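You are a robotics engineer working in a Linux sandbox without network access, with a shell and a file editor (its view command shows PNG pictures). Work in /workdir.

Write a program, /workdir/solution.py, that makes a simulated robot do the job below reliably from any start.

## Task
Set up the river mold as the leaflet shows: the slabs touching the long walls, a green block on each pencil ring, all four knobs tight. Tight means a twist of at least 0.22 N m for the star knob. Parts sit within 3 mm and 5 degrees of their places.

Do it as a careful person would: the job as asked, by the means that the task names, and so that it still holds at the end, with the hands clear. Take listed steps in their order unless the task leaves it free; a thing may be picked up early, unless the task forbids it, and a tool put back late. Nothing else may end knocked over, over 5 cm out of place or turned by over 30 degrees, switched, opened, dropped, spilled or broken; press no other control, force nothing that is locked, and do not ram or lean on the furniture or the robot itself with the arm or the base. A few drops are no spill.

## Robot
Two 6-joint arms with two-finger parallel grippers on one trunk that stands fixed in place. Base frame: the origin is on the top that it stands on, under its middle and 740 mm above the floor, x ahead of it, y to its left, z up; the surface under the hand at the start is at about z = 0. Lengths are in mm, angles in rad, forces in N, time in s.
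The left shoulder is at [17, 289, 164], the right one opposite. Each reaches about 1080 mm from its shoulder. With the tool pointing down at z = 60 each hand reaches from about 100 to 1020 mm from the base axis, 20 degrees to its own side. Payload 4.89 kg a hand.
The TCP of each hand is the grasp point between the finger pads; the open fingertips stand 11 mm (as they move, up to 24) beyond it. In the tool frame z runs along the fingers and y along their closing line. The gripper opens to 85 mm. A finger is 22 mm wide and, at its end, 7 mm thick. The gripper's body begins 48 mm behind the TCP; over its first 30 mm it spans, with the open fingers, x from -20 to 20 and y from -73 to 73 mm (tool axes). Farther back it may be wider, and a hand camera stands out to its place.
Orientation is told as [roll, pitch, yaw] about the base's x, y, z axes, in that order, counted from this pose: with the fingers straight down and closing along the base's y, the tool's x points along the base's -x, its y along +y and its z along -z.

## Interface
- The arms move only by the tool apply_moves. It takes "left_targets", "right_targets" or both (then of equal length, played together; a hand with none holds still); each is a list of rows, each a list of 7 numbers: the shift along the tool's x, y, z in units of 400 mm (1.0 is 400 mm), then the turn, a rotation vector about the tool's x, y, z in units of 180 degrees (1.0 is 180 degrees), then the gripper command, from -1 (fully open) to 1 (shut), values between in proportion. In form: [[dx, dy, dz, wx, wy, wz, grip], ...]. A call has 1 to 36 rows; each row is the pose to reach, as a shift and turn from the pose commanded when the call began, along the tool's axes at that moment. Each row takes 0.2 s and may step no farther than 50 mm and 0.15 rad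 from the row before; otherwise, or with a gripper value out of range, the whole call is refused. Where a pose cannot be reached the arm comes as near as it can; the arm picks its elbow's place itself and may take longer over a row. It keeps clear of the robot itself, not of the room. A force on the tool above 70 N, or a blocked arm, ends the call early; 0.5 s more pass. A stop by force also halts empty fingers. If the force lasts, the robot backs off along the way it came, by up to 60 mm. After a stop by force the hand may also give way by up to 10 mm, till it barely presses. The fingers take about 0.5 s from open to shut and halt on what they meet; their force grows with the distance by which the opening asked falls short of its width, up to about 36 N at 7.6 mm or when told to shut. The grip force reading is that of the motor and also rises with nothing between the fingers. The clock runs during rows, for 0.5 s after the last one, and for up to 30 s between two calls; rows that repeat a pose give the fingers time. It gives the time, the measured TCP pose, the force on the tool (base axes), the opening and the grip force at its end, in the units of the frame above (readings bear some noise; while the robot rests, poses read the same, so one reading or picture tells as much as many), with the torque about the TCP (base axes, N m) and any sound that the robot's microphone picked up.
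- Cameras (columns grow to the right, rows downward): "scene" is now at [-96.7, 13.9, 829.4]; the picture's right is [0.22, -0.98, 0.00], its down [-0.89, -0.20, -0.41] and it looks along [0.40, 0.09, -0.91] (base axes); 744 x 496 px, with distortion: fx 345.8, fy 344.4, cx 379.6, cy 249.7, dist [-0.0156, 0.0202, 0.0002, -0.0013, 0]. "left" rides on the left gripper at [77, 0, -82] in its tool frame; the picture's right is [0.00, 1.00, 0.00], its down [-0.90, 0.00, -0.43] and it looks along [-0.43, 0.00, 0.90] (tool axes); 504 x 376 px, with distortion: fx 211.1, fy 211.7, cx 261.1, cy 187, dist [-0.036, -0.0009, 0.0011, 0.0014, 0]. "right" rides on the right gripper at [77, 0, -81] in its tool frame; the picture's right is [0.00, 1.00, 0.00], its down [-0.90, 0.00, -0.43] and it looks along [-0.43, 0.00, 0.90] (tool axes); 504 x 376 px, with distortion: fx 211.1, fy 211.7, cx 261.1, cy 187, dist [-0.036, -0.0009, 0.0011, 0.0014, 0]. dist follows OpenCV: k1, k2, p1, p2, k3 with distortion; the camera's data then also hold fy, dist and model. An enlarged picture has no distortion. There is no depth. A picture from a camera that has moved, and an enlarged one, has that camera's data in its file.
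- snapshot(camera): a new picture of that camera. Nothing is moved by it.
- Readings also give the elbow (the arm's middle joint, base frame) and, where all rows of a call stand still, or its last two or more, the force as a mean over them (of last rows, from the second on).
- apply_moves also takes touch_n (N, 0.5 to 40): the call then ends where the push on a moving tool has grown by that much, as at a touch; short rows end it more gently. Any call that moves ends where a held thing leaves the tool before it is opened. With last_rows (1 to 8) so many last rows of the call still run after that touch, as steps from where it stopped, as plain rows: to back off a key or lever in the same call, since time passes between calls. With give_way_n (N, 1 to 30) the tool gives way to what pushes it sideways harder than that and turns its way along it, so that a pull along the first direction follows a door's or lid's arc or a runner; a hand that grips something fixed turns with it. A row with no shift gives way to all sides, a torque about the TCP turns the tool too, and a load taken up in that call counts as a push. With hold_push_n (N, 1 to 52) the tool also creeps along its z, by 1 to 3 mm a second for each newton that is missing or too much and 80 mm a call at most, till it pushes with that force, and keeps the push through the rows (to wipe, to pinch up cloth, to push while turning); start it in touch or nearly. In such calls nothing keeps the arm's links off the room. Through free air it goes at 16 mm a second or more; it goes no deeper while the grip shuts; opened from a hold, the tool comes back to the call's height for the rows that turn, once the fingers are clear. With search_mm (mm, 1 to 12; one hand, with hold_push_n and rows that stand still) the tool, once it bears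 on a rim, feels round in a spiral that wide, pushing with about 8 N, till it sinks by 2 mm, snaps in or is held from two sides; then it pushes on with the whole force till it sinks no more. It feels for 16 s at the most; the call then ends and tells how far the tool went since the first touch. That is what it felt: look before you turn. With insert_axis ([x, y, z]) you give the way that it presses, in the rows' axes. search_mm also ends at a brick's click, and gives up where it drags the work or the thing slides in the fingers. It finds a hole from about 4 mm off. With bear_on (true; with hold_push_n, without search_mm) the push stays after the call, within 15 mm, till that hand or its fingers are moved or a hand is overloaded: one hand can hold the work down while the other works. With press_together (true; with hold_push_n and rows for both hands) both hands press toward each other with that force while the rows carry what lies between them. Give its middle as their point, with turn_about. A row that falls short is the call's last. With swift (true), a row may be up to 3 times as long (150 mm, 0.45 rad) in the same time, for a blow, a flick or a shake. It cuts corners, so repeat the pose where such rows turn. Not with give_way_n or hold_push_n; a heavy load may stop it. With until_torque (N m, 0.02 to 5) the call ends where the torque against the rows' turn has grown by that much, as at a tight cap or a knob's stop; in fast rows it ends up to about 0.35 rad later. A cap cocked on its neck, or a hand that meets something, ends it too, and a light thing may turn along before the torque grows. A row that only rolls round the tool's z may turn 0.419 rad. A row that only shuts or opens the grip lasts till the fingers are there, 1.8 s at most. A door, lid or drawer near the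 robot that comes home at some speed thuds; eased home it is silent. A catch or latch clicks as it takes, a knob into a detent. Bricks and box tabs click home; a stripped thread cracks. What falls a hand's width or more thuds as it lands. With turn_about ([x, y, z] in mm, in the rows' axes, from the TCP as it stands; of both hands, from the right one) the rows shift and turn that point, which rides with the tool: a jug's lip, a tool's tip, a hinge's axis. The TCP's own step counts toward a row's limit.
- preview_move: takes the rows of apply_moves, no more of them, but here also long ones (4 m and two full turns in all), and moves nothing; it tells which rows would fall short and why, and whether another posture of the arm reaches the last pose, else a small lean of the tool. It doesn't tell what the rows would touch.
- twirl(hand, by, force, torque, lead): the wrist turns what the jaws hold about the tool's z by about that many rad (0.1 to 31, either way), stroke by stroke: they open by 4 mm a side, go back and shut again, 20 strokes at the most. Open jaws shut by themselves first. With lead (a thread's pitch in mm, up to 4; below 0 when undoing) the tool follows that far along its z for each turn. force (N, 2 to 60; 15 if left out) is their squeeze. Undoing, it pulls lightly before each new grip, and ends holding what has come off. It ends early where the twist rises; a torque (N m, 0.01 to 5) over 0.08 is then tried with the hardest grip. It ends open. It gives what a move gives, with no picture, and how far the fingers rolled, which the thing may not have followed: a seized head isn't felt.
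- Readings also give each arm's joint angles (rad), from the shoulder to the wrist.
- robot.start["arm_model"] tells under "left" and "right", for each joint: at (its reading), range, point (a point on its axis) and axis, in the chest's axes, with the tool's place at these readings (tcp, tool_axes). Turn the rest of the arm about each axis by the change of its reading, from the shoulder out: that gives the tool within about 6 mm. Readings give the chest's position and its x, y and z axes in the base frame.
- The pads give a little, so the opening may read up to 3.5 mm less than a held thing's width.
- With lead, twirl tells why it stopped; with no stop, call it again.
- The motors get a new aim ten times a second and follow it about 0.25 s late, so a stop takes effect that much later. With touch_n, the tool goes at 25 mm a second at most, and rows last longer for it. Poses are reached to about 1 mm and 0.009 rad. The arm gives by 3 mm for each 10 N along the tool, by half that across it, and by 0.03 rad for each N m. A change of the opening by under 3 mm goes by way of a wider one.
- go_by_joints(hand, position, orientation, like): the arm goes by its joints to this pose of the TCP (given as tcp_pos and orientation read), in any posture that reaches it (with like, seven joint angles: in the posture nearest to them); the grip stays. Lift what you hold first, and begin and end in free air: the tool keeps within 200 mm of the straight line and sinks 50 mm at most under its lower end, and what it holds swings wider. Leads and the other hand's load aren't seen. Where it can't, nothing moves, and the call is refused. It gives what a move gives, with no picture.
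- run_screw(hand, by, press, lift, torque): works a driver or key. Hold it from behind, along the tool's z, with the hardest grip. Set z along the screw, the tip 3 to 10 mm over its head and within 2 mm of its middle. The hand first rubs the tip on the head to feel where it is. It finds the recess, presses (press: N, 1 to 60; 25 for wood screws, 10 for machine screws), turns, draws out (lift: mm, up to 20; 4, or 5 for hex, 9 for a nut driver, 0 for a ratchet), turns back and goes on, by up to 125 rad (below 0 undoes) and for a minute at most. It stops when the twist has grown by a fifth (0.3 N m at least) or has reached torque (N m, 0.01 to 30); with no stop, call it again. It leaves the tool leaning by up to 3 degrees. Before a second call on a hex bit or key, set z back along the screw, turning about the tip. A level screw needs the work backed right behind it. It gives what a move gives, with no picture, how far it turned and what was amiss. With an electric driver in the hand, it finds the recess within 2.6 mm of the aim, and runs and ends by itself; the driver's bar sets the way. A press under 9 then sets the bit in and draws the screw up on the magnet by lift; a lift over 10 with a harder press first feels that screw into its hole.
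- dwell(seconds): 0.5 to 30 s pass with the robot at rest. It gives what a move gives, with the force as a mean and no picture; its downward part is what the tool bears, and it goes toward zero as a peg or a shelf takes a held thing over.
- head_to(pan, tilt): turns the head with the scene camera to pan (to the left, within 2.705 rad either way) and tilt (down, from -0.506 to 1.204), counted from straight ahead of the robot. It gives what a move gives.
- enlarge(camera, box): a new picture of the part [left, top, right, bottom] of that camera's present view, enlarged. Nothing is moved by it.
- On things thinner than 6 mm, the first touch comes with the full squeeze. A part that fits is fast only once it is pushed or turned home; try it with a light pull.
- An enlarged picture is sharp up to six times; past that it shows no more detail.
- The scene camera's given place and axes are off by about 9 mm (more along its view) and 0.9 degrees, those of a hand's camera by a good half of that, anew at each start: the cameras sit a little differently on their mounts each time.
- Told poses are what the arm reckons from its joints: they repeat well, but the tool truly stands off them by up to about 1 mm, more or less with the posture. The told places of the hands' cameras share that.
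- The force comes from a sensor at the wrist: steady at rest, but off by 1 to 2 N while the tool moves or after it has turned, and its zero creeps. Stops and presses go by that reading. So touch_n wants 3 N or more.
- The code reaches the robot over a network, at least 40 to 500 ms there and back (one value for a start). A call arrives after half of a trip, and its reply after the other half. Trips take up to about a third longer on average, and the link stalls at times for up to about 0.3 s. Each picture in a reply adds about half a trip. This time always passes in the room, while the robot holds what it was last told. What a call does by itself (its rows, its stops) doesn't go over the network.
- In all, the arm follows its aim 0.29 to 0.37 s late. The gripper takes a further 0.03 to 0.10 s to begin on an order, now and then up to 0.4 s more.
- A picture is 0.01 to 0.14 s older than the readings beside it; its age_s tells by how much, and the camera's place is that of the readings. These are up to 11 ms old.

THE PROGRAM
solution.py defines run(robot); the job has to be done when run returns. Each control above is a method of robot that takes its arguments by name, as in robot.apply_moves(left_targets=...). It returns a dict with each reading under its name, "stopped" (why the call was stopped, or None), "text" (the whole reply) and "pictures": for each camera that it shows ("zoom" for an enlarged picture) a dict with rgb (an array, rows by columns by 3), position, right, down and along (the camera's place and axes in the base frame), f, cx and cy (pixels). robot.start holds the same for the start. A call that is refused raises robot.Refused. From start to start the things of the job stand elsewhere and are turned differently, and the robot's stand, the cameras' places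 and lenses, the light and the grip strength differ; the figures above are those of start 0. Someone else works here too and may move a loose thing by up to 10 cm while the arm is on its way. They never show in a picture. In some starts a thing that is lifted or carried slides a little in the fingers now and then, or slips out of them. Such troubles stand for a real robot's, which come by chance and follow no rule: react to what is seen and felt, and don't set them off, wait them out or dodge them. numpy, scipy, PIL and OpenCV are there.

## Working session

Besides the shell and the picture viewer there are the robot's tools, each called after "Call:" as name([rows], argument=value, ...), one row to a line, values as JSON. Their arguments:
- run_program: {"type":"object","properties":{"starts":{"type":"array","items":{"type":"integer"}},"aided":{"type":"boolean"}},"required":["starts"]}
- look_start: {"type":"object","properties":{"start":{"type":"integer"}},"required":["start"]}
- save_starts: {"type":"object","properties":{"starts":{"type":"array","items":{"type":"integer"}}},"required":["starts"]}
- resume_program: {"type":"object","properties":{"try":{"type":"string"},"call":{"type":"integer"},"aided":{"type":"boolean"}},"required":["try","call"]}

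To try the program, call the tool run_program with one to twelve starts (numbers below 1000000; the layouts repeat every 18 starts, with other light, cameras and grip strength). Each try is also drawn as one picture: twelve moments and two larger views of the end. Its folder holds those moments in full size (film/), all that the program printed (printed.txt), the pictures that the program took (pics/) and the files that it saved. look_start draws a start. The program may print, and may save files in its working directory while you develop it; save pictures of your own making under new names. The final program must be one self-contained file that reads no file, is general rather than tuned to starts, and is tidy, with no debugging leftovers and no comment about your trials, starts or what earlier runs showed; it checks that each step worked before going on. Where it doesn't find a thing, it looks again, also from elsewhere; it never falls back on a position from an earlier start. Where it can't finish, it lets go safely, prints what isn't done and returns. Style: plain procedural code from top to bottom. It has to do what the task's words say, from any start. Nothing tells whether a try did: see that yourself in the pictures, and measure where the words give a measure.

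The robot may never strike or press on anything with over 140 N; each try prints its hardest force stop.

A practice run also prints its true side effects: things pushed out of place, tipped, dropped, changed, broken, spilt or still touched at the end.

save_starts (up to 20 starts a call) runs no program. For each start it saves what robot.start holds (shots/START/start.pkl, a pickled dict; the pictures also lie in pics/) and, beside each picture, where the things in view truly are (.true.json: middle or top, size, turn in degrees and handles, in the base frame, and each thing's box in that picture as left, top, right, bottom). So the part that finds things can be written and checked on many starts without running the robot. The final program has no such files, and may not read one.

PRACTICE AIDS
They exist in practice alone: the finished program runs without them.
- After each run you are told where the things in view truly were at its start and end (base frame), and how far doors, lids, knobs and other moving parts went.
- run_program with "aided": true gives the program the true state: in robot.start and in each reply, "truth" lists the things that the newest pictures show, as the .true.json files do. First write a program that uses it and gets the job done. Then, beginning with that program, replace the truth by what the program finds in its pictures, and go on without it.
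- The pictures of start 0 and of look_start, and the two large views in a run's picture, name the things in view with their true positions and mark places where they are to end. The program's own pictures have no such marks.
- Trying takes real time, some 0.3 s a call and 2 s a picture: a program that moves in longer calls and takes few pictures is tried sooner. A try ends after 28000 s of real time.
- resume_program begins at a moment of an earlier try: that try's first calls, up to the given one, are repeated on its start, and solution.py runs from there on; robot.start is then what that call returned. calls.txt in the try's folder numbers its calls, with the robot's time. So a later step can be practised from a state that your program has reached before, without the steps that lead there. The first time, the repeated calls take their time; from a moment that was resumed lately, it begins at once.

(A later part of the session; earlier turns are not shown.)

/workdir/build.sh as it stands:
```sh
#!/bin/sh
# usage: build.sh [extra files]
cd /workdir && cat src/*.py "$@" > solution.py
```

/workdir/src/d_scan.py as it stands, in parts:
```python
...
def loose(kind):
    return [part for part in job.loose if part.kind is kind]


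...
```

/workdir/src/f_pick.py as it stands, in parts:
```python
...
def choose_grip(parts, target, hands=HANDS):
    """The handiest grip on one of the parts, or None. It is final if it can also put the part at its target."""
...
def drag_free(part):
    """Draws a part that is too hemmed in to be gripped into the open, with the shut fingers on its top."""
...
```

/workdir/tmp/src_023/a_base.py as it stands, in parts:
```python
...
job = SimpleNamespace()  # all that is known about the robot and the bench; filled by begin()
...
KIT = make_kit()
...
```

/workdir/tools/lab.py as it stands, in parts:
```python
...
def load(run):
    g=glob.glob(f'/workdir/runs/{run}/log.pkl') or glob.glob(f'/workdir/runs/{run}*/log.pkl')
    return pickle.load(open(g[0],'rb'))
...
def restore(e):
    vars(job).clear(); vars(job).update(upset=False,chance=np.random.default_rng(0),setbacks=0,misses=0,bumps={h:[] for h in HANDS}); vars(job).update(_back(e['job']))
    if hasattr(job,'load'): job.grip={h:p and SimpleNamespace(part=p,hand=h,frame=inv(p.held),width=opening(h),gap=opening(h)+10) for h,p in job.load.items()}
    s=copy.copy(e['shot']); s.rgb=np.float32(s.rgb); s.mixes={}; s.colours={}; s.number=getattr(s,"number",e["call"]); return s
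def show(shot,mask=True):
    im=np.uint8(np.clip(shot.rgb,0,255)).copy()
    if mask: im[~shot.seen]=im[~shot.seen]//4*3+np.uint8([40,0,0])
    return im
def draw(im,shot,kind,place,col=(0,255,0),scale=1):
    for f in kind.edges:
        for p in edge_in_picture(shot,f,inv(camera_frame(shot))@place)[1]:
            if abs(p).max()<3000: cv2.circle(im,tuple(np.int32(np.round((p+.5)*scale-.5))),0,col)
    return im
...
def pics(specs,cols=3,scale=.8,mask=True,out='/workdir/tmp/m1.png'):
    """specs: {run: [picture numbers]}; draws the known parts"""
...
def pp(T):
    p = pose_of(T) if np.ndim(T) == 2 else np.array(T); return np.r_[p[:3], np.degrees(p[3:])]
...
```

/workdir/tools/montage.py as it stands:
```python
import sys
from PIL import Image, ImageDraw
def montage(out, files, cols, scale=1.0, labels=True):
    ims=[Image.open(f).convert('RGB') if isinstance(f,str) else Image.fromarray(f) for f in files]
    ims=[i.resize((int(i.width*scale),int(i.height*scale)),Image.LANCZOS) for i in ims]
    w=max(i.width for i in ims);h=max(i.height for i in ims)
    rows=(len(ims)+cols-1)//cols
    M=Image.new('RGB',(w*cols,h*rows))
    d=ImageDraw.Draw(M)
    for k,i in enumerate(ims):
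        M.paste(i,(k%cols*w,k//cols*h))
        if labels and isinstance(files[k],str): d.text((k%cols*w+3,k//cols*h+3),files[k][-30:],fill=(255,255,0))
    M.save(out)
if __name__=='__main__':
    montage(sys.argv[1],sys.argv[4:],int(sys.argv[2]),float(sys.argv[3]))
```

```bash
cd /workdir && cat tools/lab.py tools/dev.py tools/x6.py tmp/f7.py tmp/h1.py; ls runs | tail -30
```

```text
"""Offline helpers: load a run's log and restore the job state of any picture."""
import os; os.environ['OPENBLAS_NUM_THREADS']='1'
import sys,pickle,time,glob,copy; sys.path.insert(0,'/workdir'); sys.path.insert(0,'/workdir/tools')
import solution as S
from solution import *
from montage import montage
np.set_printoptions(legacy='1.25')
def load(run):
    g=glob.glob(f'/workdir/runs/{run}/log.pkl') or glob.glob(f'/workdir/runs/{run}*/log.pkl')
    return pickle.load(open(g[0],'rb'))
def _back(x):
    if getattr(x,'part',None) is True:
        p=Part(KIT[x.kind],x.frame); vars(p).update({k:v for k,v in vars(x).items() if k not in('kind','part')}); return p
    if isinstance(x,SimpleNamespace) and hasattr(x,'kind'):
        p=Part(KIT[x.kind.name],x.frame); p.held=getattr(x,'held',None); return p
    if isinstance(x,SimpleNamespace): return SimpleNamespace(**_back(vars(x)))
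    if isinstance(x,list): return [_back(v) for v in x]
    if isinstance(x,dict): return {k:_back(v) for k,v in x.items()}
    return copy.deepcopy(x)
def restore(e):
    vars(job).clear(); vars(job).update(upset=False,chance=np.random.default_rng(0),setbacks=0,misses=0,bumps={h:[] for h in HANDS}); vars(job).update(_back(e['job']))
    if hasattr(job,'load'): job.grip={h:p and SimpleNamespace(part=p,hand=h,frame=inv(p.held),width=opening(h),gap=opening(h)+10) for h,p in job.load.items()}
    s=copy.copy(e['shot']); s.rgb=np.float32(s.rgb); s.mixes={}; s.colours={}; s.number=getattr(s,"number",e["call"]); return s
def show(shot,mask=True):
    im=np.uint8(np.clip(shot.rgb,0,255)).copy()
    if mask: im[~shot.seen]=im[~shot.seen]//4*3+np.uint8([40,0,0])
    return im
def draw(im,shot,kind,place,col=(0,255,0),scale=1):
    for f in kind.edges:
        for p in edge_in_picture(shot,f,inv(camera_frame(shot))@place)[1]:
            if abs(p).max()<3000: cv2.circle(im,tuple(np.int32(np.round((p+.5)*scale-.5))),0,col)
    return im
NAMES={'walnut slab':'slab','long wall':'long wall','short wall':'short wall','clamp bar':'bar','hold-down block':'block','star knob':'knob'}
def from_truth(t):
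    k=KIT[NAMES[t['name']]]
    return Part(k,shift(t['centre'][0],t['centre'][1],t['foot_top_z'][0],yaw=np.radians(t['yaw']+(90 if k.name in('short wall','bar') else 0))))
def truths(e): return [from_truth(t) for t in e['truth'] if t['name'] in NAMES]
def err(p,T):
    c=[t for t in T if t.kind is p.kind]
    if not c: return np.full(3,999.)
    t=min(c,key=lambda t:norm(t.frame[:3,3]-p.frame[:3,3])); d=pose_of(inv(t.frame)@p.frame)
    return np.r_[d[:2],np.degrees(wrap(d[5]+(np.pi/2 if p.kind.name=='knob' else 0),p.kind.period)) if p.kind.period else 0]
def pics(specs,cols=3,scale=.8,mask=True,out='/workdir/tmp/m1.png'):
    """specs: {run: [picture numbers]}; draws the known parts"""
    ims=[]
    for r,ks in specs.items():
        L=load(r)
        for k in ks:
            s=restore(L[k]); im=show(open_bench(s) if mask==2 else s,mask)
            if mask:
                for p in job.loose+job.placed: draw(im,s,p.kind,p.frame,(255,0,255) if p.doubted else (0,255,0))
            cv2.putText(im,f'{r[4:]} #{k}',(5,20),0,.6,(255,255,0),2); ims.append(im)
    montage(out,ims,cols,scale)
def why(hand,poses,gap,maps,load=None,stance=PARK):
    poses, other = np.atleast_2d(poses), stance[OTHER[hand]]
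    links, allowed = arm_links(hand, poses)
    oth=[(a, b, radius + 15) for a, b, radius in arm_links(OTHER[hand], other[None])[0]]+[(*transform(frame(other), [(0, 0, 40), (-20, 0, 80)]), 100)]
    c,r = spheres(links[1:], 7); body=gripper_points(gap)
    if load is not None:
        rim = along_outline(load.kind.outline, 90)[0]
        body = np.vstack([body] + [transform(load.held, at_height(rim, z)) for z in (-SAG, load.kind.height)])
    P=transform(frame(poses),body)
    D=dict(allowed=allowed*200-100,armmast=gap_to_capsules(c,r,MAST)-8,armother=gap_to_capsules(c,r,oth)-8,armroom=gap_to_room(c,r),self=gap_to_capsules(c[:,28:],r[28:],links[:3])-26,armleaf=gap_to_leaflet(c,r)-10,low=(c[:,28:,2]-r[28:]).min(1)-40,
      things=gap_to_things(P,maps),leaf=gap_to_leaflet(P,0)-4,room=gap_to_room(P,0),gmast=gap_to_capsules(P,0,MAST)-5,gother=gap_to_capsules(P,0,oth)-5,gown=gap_to_capsules(P,0,links[:5])-21)
    A=np.array(list(D.values())); return [(list(D)[k],round(float(v),1)) for k,v in zip(A.argmin(0),A.min(0))]
def pp(T):
    p = pose_of(T) if np.ndim(T) == 2 else np.array(T); return np.r_[p[:3], np.degrees(p[3:])]
np.set_printoptions(suppress=True, precision=2, linewidth=200)


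# ---- development hooks
import pickle, time, copy, traceback
np.set_printoptions(suppress=True, precision=2, linewidth=200)
LOG = []; DEV = SimpleNamespace(tag='', truth=[], calls=0, depth=0)
def _by(): return [f.name for f in traceback.extract_stack() if f.name in globals() and f.name not in ('run', 'play', 'straight', '_by', 'look', 'f', 'survey')]
class Rec:
    def __init__(s, r): s.r = r; s.start = r.start; s.Refused = r.Refused
    def __getattr__(s, n):
        def f(**k):
            r = getattr(s.r, n)(**k); DEV.calls += 1
            if 'truth' in r: DEV.truth = r['truth']
            extra = [l for l in r['text'].split('\n') if not l.startswith(('left_', 'right_', 'chest', 'head', 'clock', 'taken', 'left joints', 'right joints'))]
            extra = ' | '.join(extra).replace("the force on the tool changed by as much as was asked; the commanded pose now lies on the row's line, as far along as the tool got", 'TOUCH')
            if n not in ('snapshot', 'enlarge'):
                h = k.get('hand') or ('left' if 'left_targets' in k else 'right')
                print('   %s%d t=%s %s %s' % ('[' if extra else '.', DEV.calls, r.get('clock'), h[0], '>'.join(_by()[-2:])), pp(r[h + '_tcp_pos'] + r[h + '_orientation']).round(1), 'F', r[h + '_wrist_force'], 'T', r[h + '_torque'], 'w', r[h + '_grip_width'], extra[:400])
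            return r
        return f
def _plain(x):
    if isinstance(x, Part): return SimpleNamespace(part=True, **{k: (v.name if k == 'kind' else _plain(v)) for k, v in vars(x).items()})
    if isinstance(x, list): return [_plain(v) for v in x]
    if isinstance(x, dict): return {k: _plain(v) for k, v in x.items() if k not in ('robot', 'lens', 'pictures_', 'truth')}
    if isinstance(x, SimpleNamespace): return SimpleNamespace(**_plain(vars(x)))
    return copy.deepcopy(x)
def state():
    return _plain(vars(job) | {'reply': {k: v for k, v in job.reply.items() if k != 'pictures'}})
_look = look
def look(camera, *a, **k):
    aim = job.aim[camera].copy() if camera in HANDS else None
    s = _look(camera, *a, **k)
    c = copy.copy(s); c.rgb = np.uint8(np.clip(s.rgb + .5, 0, 255)); c.mixes = {}; c.colours = {}
    drift = None if aim is None else difference(aim, job.aim[camera])
    print('   .%d look#%d' % (DEV.calls, len(LOG)), camera, '>'.join(_by()[-2:]), '' if aim is None else pp(drift))
    LOG.append(dict(shot=c, job=state(), truth=DEV.truth, tag=DEV.tag, call=DEV.calls, by=_by(), drift=drift))
    return s
def pp(T):
    p = pose_of(T) if np.ndim(T) == 2 else np.array(T); return np.r_[p[:3], np.degrees(p[3:])]
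_pick_up = pick_up
def pick_up(grip):
    DEV.tag = grip.part.kind.name
    print('PICK', DEV.tag, grip.hand, pp(grip.part.frame), 'grip', pp(grip.frame), 'gap', round(grip.gap, 1), 'final', grip.final, 'grooves', round(grip.part.grooves, 2), 'loose', len(job.loose), 't', job.reply['clock'])
    return _pick_up(grip)
import sys
def _watch(name, show):
    """Prints some of a function's local values when it ends."""
    f = globals()[name]
    def g(*a, **k):
        box = {}
        def prof(fr, ev, arg):
            if ev == 'call' and fr.f_code is f.__code__: box['f'] = fr; sys.setprofile(None)
        sys.setprofile(prof)
        try: return f(*a, **k)
        finally:
            sys.setprofile(None)
            try: print(name.upper(), *eval(show, {**globals(), **box['f'].f_locals}))
            except Exception as e: print(name.upper(), '?', repr(e))
    globals()[name] = g
_watch('check_hold', "(kind.name, np.round([x, z, np.degrees(pitch), ahead, share], 2))")
_watch('plate_error', "((seen - plate)[:2, 3], round(share, 2))")
_watch('insert', "(kind.name, round(height, 1))")
_watch('feel_top', "(part.kind.name, round(height, 1))")
_watch('push_slab', "(met, pp(inv(place) @ slab.frame), round(share, 2))")
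_watch('install', "(name, (part.frame - place)[:2, 3], round(share, 2) if name == 'block' else '')")
_watch('examine', "(kind.name, round(quality, 2), pp(part.frame @ kind.middle), sorted([round(f[0], 2) for f in fits])[-6:])")
_watch('put_down', "(part.kind.name, pp(place), pp(pose))")
def resume(path, index):
    """Takes the state logged with a picture."""
    e = pickle.load(open(path, 'rb'))[index]
    def back(x):
        if getattr(x, 'part', None) is True:
            p = Part(KIT[x.kind], x.frame); vars(p).update({k: v for k, v in vars(x).items() if k not in ('kind', 'part')}); return p
        if isinstance(x, SimpleNamespace): return SimpleNamespace(**back(vars(x)))
        if isinstance(x, list): return [back(v) for v in x]
        if isinstance(x, dict): return {k: back(v) for k, v in x.items()}
        return x
    vars(job).update(back(e['job'])); DEV.calls = e['call']
_run = run
def run(robot):
    import sys
    t0 = time.time(); c0 = time.process_time(); out = sys.stdout; sys.stdout = open('log.txt', 'w', buffering=1)
    try: _run(Rec(robot))
    except BaseException: traceback.print_exc(file=sys.stdout, limit=-5)
    finally:
        pickle.dump(LOG, open('log.pkl', 'wb'))
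        print('real', round(time.time() - t0), 'cpu', round(time.process_time() - c0), 'pictures', len(LOG))
        sys.stdout.close(); sys.stdout = out; print(''.join(l[:160].rstrip() + '\n' for i, l in enumerate(open('log.txt').readlines()[::-1]) if i < 2 or l.startswith('Setback'))[:400])


# recovery test: lets go of parts early in some carries
DICE = []; DROP = [None]
_fetch = fetch
def fetch(kind, target):
    if not DICE: DICE.append(np.random.default_rng(int(abs(job.fix['left'][0]) * 1e4)))
    grip = _fetch(kind, target)
    if grip.final and job.setbacks < 2 and DICE[0].random() < 0.45:
        DROP[0] = DICE[0].choice([4, 5, 5, 6, 6, 7, 7, 8, 9, 10, 12])
    return grip
_play, _rows_for = play, rows_for
def rows_for(hand, path):
    rows = _rows_for(hand, path)
    for row in rows[DROP[0]:] if DROP[0] else []:
        row[6] = 1 - (job.grip[hand].width + 8) / 42.4
    return rows
def play(hand, path, **options):
    if not DROP[0] or len(path) < DROP[0] + 1:
        DROP[0] = None
        return _play(hand, path, **options)
    _play(hand, (path + path[-1:] * 3)[:DROP[0] + 3], **options)
    print('TIP', job.grip[hand].part.kind.name, DROP[0], pp(job.aim[hand])); DROP[0] = None
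    set_gap(hand, 0); job.stopped = 'let go on purpose'
    return False
def tighten(grip, place):
    pass
_set_up = set_up
def set_up(kind, target):
    try:
        _set_up(kind, target)
    except Trouble:
        job.setbacks = 0
        for hand, yaw in (('right', -1.5), ('right', 0), ('right', 1.5), ('left', 0)):
            view(job.plate[:3, 3] + (0, 0, 30), 300, yaw, [hand], take=look)
        raise
_search = search
def search(kinds):
    if getattr(DEV, 'searches', 0) > 1: raise Trouble('given up')
    _search(kinds)
    DEV.searches = getattr(DEV, 'searches', 0) + 1 if any(map(missing, kinds)) and not loose(kinds[0]) else 0
from lab import *
# replay all examine calls
for r in sorted(glob.glob('runs/'+sys.argv[1]+'_*')):
    L=load(r[5:]); k=0
    while k<len(L):
        if 'examine' not in L[k]['by']: k+=1; continue
        ks=[j for j in range(k,min(k+3,len(L))) if 'examine' in L[j]['by']]; k=ks[-1]+1
        shots=[restore(L[j]) for j in ks]+[None]*2
        S.view=lambda *a,**kw: shots.pop(0)
        c=[p for p in job.loose if p.suspect]; s=shots[0]
        p=min(c,key=lambda p:norm(project(s,[(p.frame@p.kind.middle)[:3,3]])[0]-s.centre))
        t0=time.time(); examine(p)
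        if p not in job.loose: print(r[5:],ks,p.kind.name,'lost'); continue
        m=p.frame@p.kind.middle; t=min([t for t in L[ks[0]]['truth'] if NAMES.get(t['name'])==p.kind.name],key=lambda t:norm(t['centre']-m[:3,3]))
        print(r[5:],ks[0],p.kind.name,m[:3,3]-t['centre'],'axis',m[:3,2],t['tilt'],t['yaw'],round(time.time()-t0,1))
from lab import *
# discover on the pictures after the last drop
for r,name in (('56','bar'),('58','long wall'),('60','long wall'),('61','long wall'),('62','long wall'),('63','long wall')):
    L=load('023_start'+r); ks=[k for k,e in enumerate(L) if e['shot'].camera!='scene'][-16:]; out=[]; t0=time.time()
    for k in ks:
        s=restore(L[k]); job.loose=[p for p in job.loose if p.kind.name!=name]
        for p in discover(open_bench(s),KIT[name],True): out.append(pp(p@KIT[name].middle).round().astype(int).tolist())
    print(r,round(time.time()-t0),len(out),out[:7])
020_start100
020_start101
020_start102
020_start103
020_start104
020_start105
020_start106
020_start107
020_start114
020_start115
020_start117
020_start41
021_start100
021_start102
021_start103
021_start104
021_start106
022_start101
022_start103
022_start105
022_start39
022_start47
023_start54
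023_start55
023_start56
023_start58
023_start60
023_start61
023_start62
023_start63
```

```bash
cd /workdir && ./build.sh && for r in 023 019 020; do timeout 280 ./py tmp/f7.py $r 2>&1 | tail -40 & done; wait
```

```text
020_start101 44 slab [ 0.09 -0.04  0.24] axis [0.   0.01 1.  ] 0 10.0 3.8
020_start101 53 slab [ 0.23 -0.38  0.02] axis [0. 0. 1.] 0 -5.0 3.4
020_start101 82 block [0.69 0.91 0.03] axis [-0.  0.  1.] 0 166.0 2.1
020_start103 [45, 46, 47] short wall lost
020_start103 51 short wall [-0.22  0.42  1.14] axis [-0.   -0.01  1.  ] 0 -104.0 2.4
020_start103 66 slab [ 0.18 -0.57 -0.17] axis [0. 0. 1.] 0 2.0 3.9
020_start103 75 slab [-0.34 -1.12 -0.03] axis [0. 0. 1.] 0 4.0 4.0
020_start103 92 slab [ 0.06 -0.28  0.01] axis [0. 0. 1.] 0 1.0 3.6
020_start105 132 knob [ 0.36  0.05 -0.47] axis [0. 0. 1.] 0 81.0 3.9
020_start107 99 block [0.96 0.09 0.02] axis [-0.  0.  1.] 0 -169.0 2.6
020_start114 134 knob [-0.41  0.71 -0.49] axis [0. 0. 1.] 0 135.0 3.8
020_start117 53 slab [ 1.49  0.65 -0.17] axis [0. 0. 1.] 0 6.0 3.8
020_start41 53 block [ 1.63 -0.95  0.01] axis [-0.  0.  1.] 0 -125.0 2.3
020_start41 57 block [ 1.05 -1.18  0.  ] axis [-0.  0.  1.] 0 -128.0 2.3
020_start41 97 knob [ 0.3  -1.09 -0.46] axis [0. 0. 1.] 0 133.0 3.6
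020_start41 100 knob [ 1.   -1.31 -0.46] axis [-0.  0.  1.] 0 -134.0 3.7
020_start41 103 knob [ 0.18 -1.12 -0.46] axis [-0.  0.  1.] 0 -64.0 3.9
019_start14 122 long wall [ 0.16 -0.27  0.28] axis [-0. -0.  1.] 0 142.0 4.0
019_start17 128 bar [1.23 0.01 0.1 ] axis [-0. -0.  1.] 0 -107.0 2.3
019_start39 48 slab [-0.34 -0.86 -0.02] axis [0. 0. 1.] 0 20.0 3.8
019_start39 65 slab [-0.04 -1.15 -0.09] axis [-0. -0. -1.] 180 -158.0 3.5
019_start39 73 slab [ 0.11 -1.14 -0.01] axis [ 0. -0. -1.] 180 -92.0 4.1
019_start39 81 slab [ 0.67 -0.71  0.04] axis [ 0.01  0.   -1.  ] 180 -91.0 3.8
019_start39 89 slab [ 0.19 -0.94 -0.09] axis [ 0.  0. -1.] 180 -91.0 3.8
019_start39 97 slab [ 0.65 -0.47 -0.04] axis [-0.  0. -1.] 180 -92.0 4.3
019_start39 108 slab [ 0.29 -0.54 -0.11] axis [ 0.  0. -1.] 180 -90.0 4.0
019_start39 116 slab [-0.43 -0.7  -0.49] axis [-0.  0. -1.] 180 -92.0 3.8
019_start39 124 slab [-0.22 -0.47 -0.05] axis [ 0. -0. -1.] 180 -92.0 4.2
019_start39 134 slab [ 0.12  0.5  -0.08] axis [ 0.01 -1.    0.01] 90 0.0 5.0
019_start39 207 knob [ 0.22  1.06 -0.46] axis [-0.  0.  1.] 0 149.0 4.0
019_start40 101 bar [0.68 1.05 0.25] axis [0. 0. 1.] 0 -91.0 2.2
019_start40 110 knob [0.21 0.95 1.17] axis [-0. -0.  1.] 0 173.0 3.5
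019_start40 130 knob [ 0.5   0.9  -0.46] axis [0. 0. 1.] 0 109.0 2.1
019_start43 58 slab [ 0.67 -0.7  -0.12] axis [0. 0. 1.] 0 -2.0 2.4
019_start47 53 slab [ 0.13 -0.13 -0.06] axis [0. 0. 1.] 0 21.0 2.6
019_start47 61 slab [-0.54  0.33  0.08] axis [0. 0. 1.] 0 20.0 2.5
019_start47 136 knob [-0.5   0.1  -0.47] axis [-0.  0.  1.] 0 2.0 2.4
019_start51 128 knob [ 0.44 -0.54 -0.46] axis [0. 0. 1.] 0 81.0 2.3
023_start54 32 long wall [0.58 0.17 0.3 ] axis [-0.04 -1.    0.  ] 90 178.0 4.0
023_start54 54 short wall [ 1.22 -1.29  0.09] axis [ 1.   -0.02 -0.  ] 90 179.0 1.9
023_start55 38 long wall [0.58 0.17 0.31] axis [-0.  0.  1.] 0 -171.0 6.1
023_start55 68 slab [ 0.99  0.66 -0.02] axis [-0. -0.  1.] 0 -180.0 3.6
023_start55 77 slab [0.77 0.18 0.1 ] axis [0. 0. 1.] 0 -10.0 4.0
023_start56 27 long wall [1.08 0.34 0.17] axis [-0.29  0.96  0.  ] 90 17.0 3.2
023_start58 142 long wall [-0.21  0.05  0.88] axis [-0.    0.16  0.99] 9 -34.0 5.5
023_start58 [145, 146, 147] long wall lost
023_start60 70 long wall [-0.81  0.01  1.26] axis [-0.5  -0.87 -0.02] 90 -30.0 6.3
023_start60 139 long wall [-0.6  -0.88  0.24] axis [-0.34  0.94  0.  ] 90 -160.0 3.4
023_start61 68 long wall [ 0.16 -0.18  1.08] axis [-0.27 -0.96 -0.  ] 90 -16.0 7.0
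023_start61 119 long wall [ 0.21 -0.16  0.95] axis [ 0.27  0.96 -0.  ] 90 -16.0 6.8
023_start61 225 long wall [ 0.3  -0.13  0.9 ] axis [-0.27 -0.96  0.01] 90 -16.0 3.3
023_start61 294 long wall [ 0.15 -0.26  1.23] axis [-0.27 -0.96  0.03] 90 -16.0 4.7
023_start61 366 long wall [ 0.55 -0.28  1.15] axis [ 0.27  0.96 -0.04] 90 -16.0 4.5
023_start62 94 long wall [-0.07  0.41  0.98] axis [-0. -0.  1.] 0 -159.0 3.1
```

```bash
cd /workdir && grep -n "EXAMINE\|Setback\|TIP" runs/020_start103/log.txt | cut -c1-200 | head -8; grep -n "EXAMINE\|Setback\|TIP" runs/023_start58/log.txt | cut -c1-200 | head; cat > tmp/h2.py <<'E'
from lab import *
pics({'020_start103':[45,46,47],'023_start58':[145,146,147]},3,.8,True)
E
./py tmp/h2.py
```

```text
121:Setback: the short wall didn't come up with the hand
134:EXAMINE short wall 0.9 [637.26 243.74   6.   -90.    -0.    -0.39] [np.float64(0.86), np.float64(0.86), np.float64(0.89), np.float64(0.89), np.float64(0.9), np.float64(0.9)]
135:Setback: no short wall is to be found
147:EXAMINE short wall 1.6 [ 472.69 -424.57   22.32    0.     -0.    166.18] [np.float64(1.48), np.float64(1.48), np.float64(1.48), np.float64(1.6), np.float64(1.6), np.float64(1.6)]
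175:Setback: the slab isn't where it was
189:EXAMINE slab 1.96 [362.18 473.43   9.83  -0.     0.01   1.66] [np.float64(1.84), np.float64(1.84), np.float64(1.84), np.float64(1.96), np.float64(1.96), np.float64(1.96)]
202:Setback: the left hand stopped on its way: stopped in row 9 (left hand): the held thing left the tool; the commanded pose is now the measured one
212:EXAMINE slab 2.0 [340.65 311.89   9.98  -0.     0.01   4.08] [np.float64(1.87), np.float64(1.87), np.float64(1.87), np.float64(2.0), np.float64(2.0), np.float64(2.0)]
50:TIP long wall 9 [439.45 195.24 169.45   0.    -0.1  -66.83]
54:Setback: the left hand stopped on its way: let go on purpose
183:TIP long wall 7 [442.03 337.23 170.    -0.01  -0.02 -54.85]
187:Setback: the left hand stopped on its way: let go on purpose
283:EXAMINE long wall 1.65 [443.79 467.05  36.88   7.62   5.26 145.71] [np.float64(0.54), np.float64(0.64), np.float64(0.64), np.float64(1.65), np.float64(1.65), np.float64(1.65)]
290:EXAMINE long wall 0.16 [565.7  367.24  10.    90.    -0.    26.19] [np.float64(0.03), np.float64(0.04), np.float64(0.04), np.float64(0.12), np.float64(0.15), np.float64(0.16)]
542:Setback: no long wall is to be found
657:Setback: no long wall is to be found
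658:Setback: given up
659:Setback: given up
```

View /workdir/tmp/m1.png

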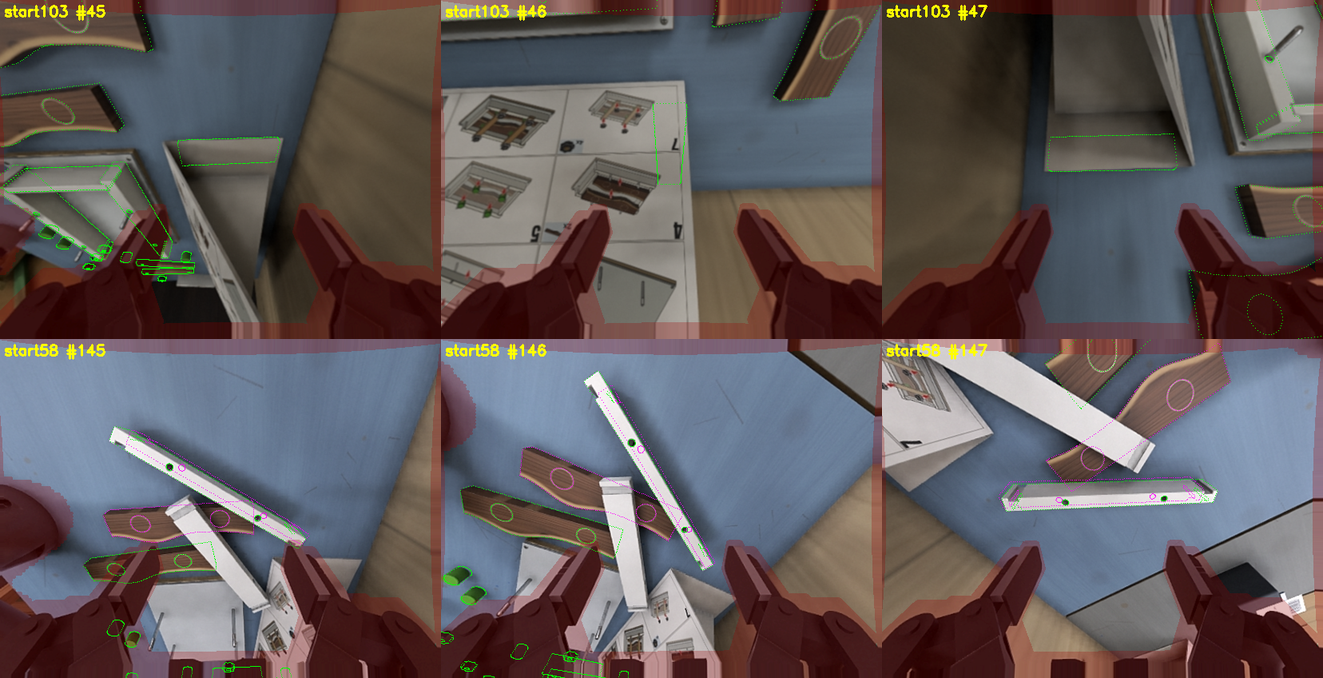

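```bash
cd /workdir && cat > tmp/h3.py <<'E'
from lab import *
ims=[]
for r,name in (('54','short wall'),('55','slab')):
    L=load('023_start'+r)
    for k in (-3,-2):
        s=restore(L[k]); job.setbacks=0
        parts=loose(KIT[name]); print(r,[pp(p.frame) for p in parts], choose_grip(parts,None))
        def stop(*a,**k): pass
        S.park=stop; 
        def trav(hand,goal,gap=None): print('travel',hand,pp(goal)); job.aim[hand]=goal
        S.travel=trav; S.lower=lambda *a: 0
        S.straight=lambda hand,*g,**k: print('straight',[pp(x) for x in g],k)
        t0=time.time(); p=job.chance.choice(parts); im=show(s); draw(im,s,p.kind,p.frame); S.drag_free(p); print(time.time()-t0); draw(im,s,p.kind,p.frame,(255,255,0)); ims.append(im)
        g=choose_grip(parts,None); print(g and (g.hand,g.cost))
montage('tmp/m1.png',ims,2,1)
E
./py tmp/h3.py
```

```text
54 [array([494.22,  11.08,   6.09,  90.  ,   0.  ,  89.05])] None
travel left [516.22  10.71  55.78   0.     0.     0.  ]
straight [array([ 516.22, -109.29,   55.78,    0.  ,    0.  ,    0.  ])] {'step': 5, 'hold_push_n': 8}
straight [array([400.01, 480.19, 349.31,  -0.17,   0.11,   0.11])] {'step': 15, 'rest': 2}
1.1089327335357666
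('right', 0.37711991197166794)
54 [array([494.22,  11.08,   6.09,  90.  ,   0.  ,  89.05])] None
travel left [516.22  10.71  55.78   0.     0.     0.  ]
straight [array([ 516.22, -109.29,   55.78,    0.  ,    0.  ,    0.  ])] {'step': 5, 'hold_push_n': 8}
straight [array([400.01, 480.19, 349.31,  -0.17,   0.11,   0.11])] {'step': 15, 'rest': 2}
1.1448473930358887
('right', 0.37711991197166794)
55 [array([ 381.04,  287.08,   -0.05,    0.  ,   -0.02, -179.84])] None
travel left [381.04 287.08  63.68   0.     0.     0.  ]
straight [array([362.92, 354.7 ,  63.68,   0.  ,   0.  ,   0.  ])] {'step': 5, 'hold_push_n': 8}
straight [array([400.58, 479.36, 349.75,  -0.11,   0.29,   0.  ])] {'step': 15, 'rest': 2}
1.126685380935669
('left', -3.5986066413230784)
55 [array([ 381.04,  287.08,   -0.05,    0.  ,   -0.02, -179.84])] None
travel left [381.04 287.08  63.68   0.     0.     0.  ]
straight [array([362.92, 354.7 ,  63.68,   0.  ,   0.  ,   0.  ])] {'step': 5, 'hold_push_n': 8}
straight [array([400.58, 479.36, 349.75,  -0.11,   0.29,   0.  ])] {'step': 15, 'rest': 2}
1.2359013557434082
('left', -3.5986066413230784)
```

View /workdir/tmp/m1.png

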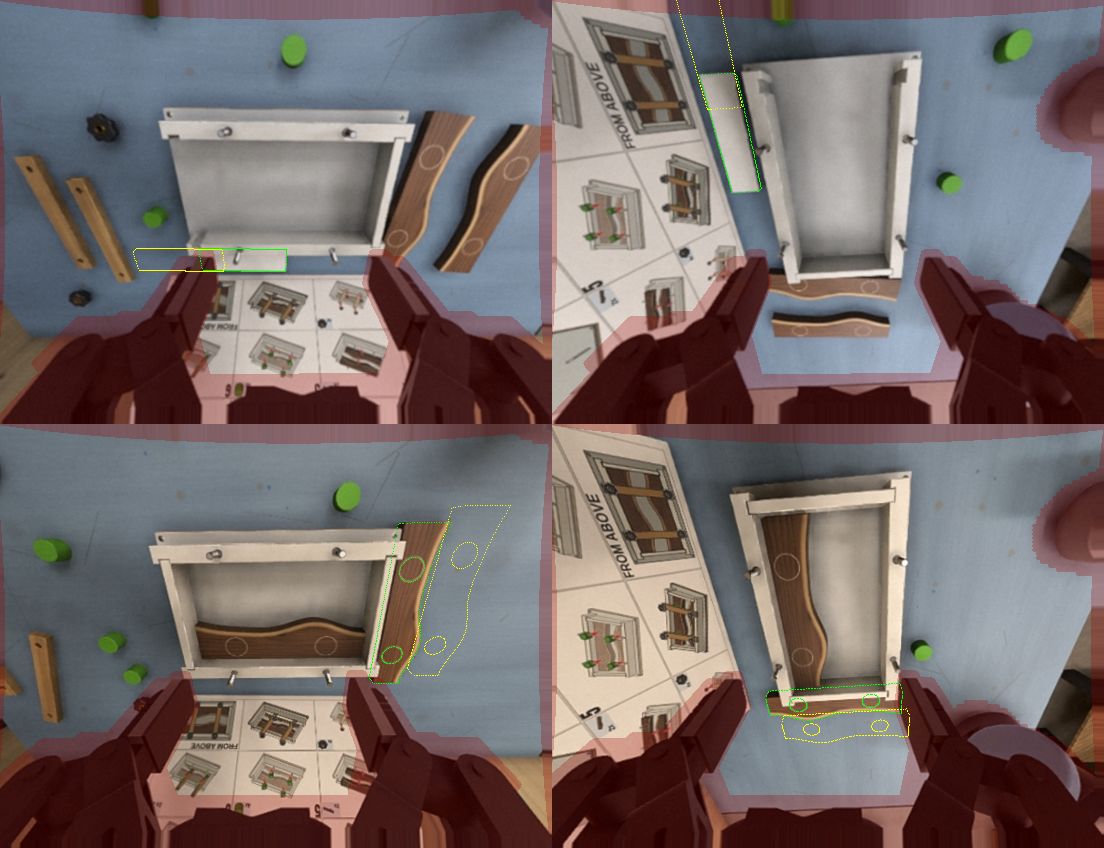

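```bash
cd /workdir && cp -r src tmp/src_024 && ./build.sh tools/x6.py tools/dev.py && ./py -c "import solution"
```

```text
(no output)
```

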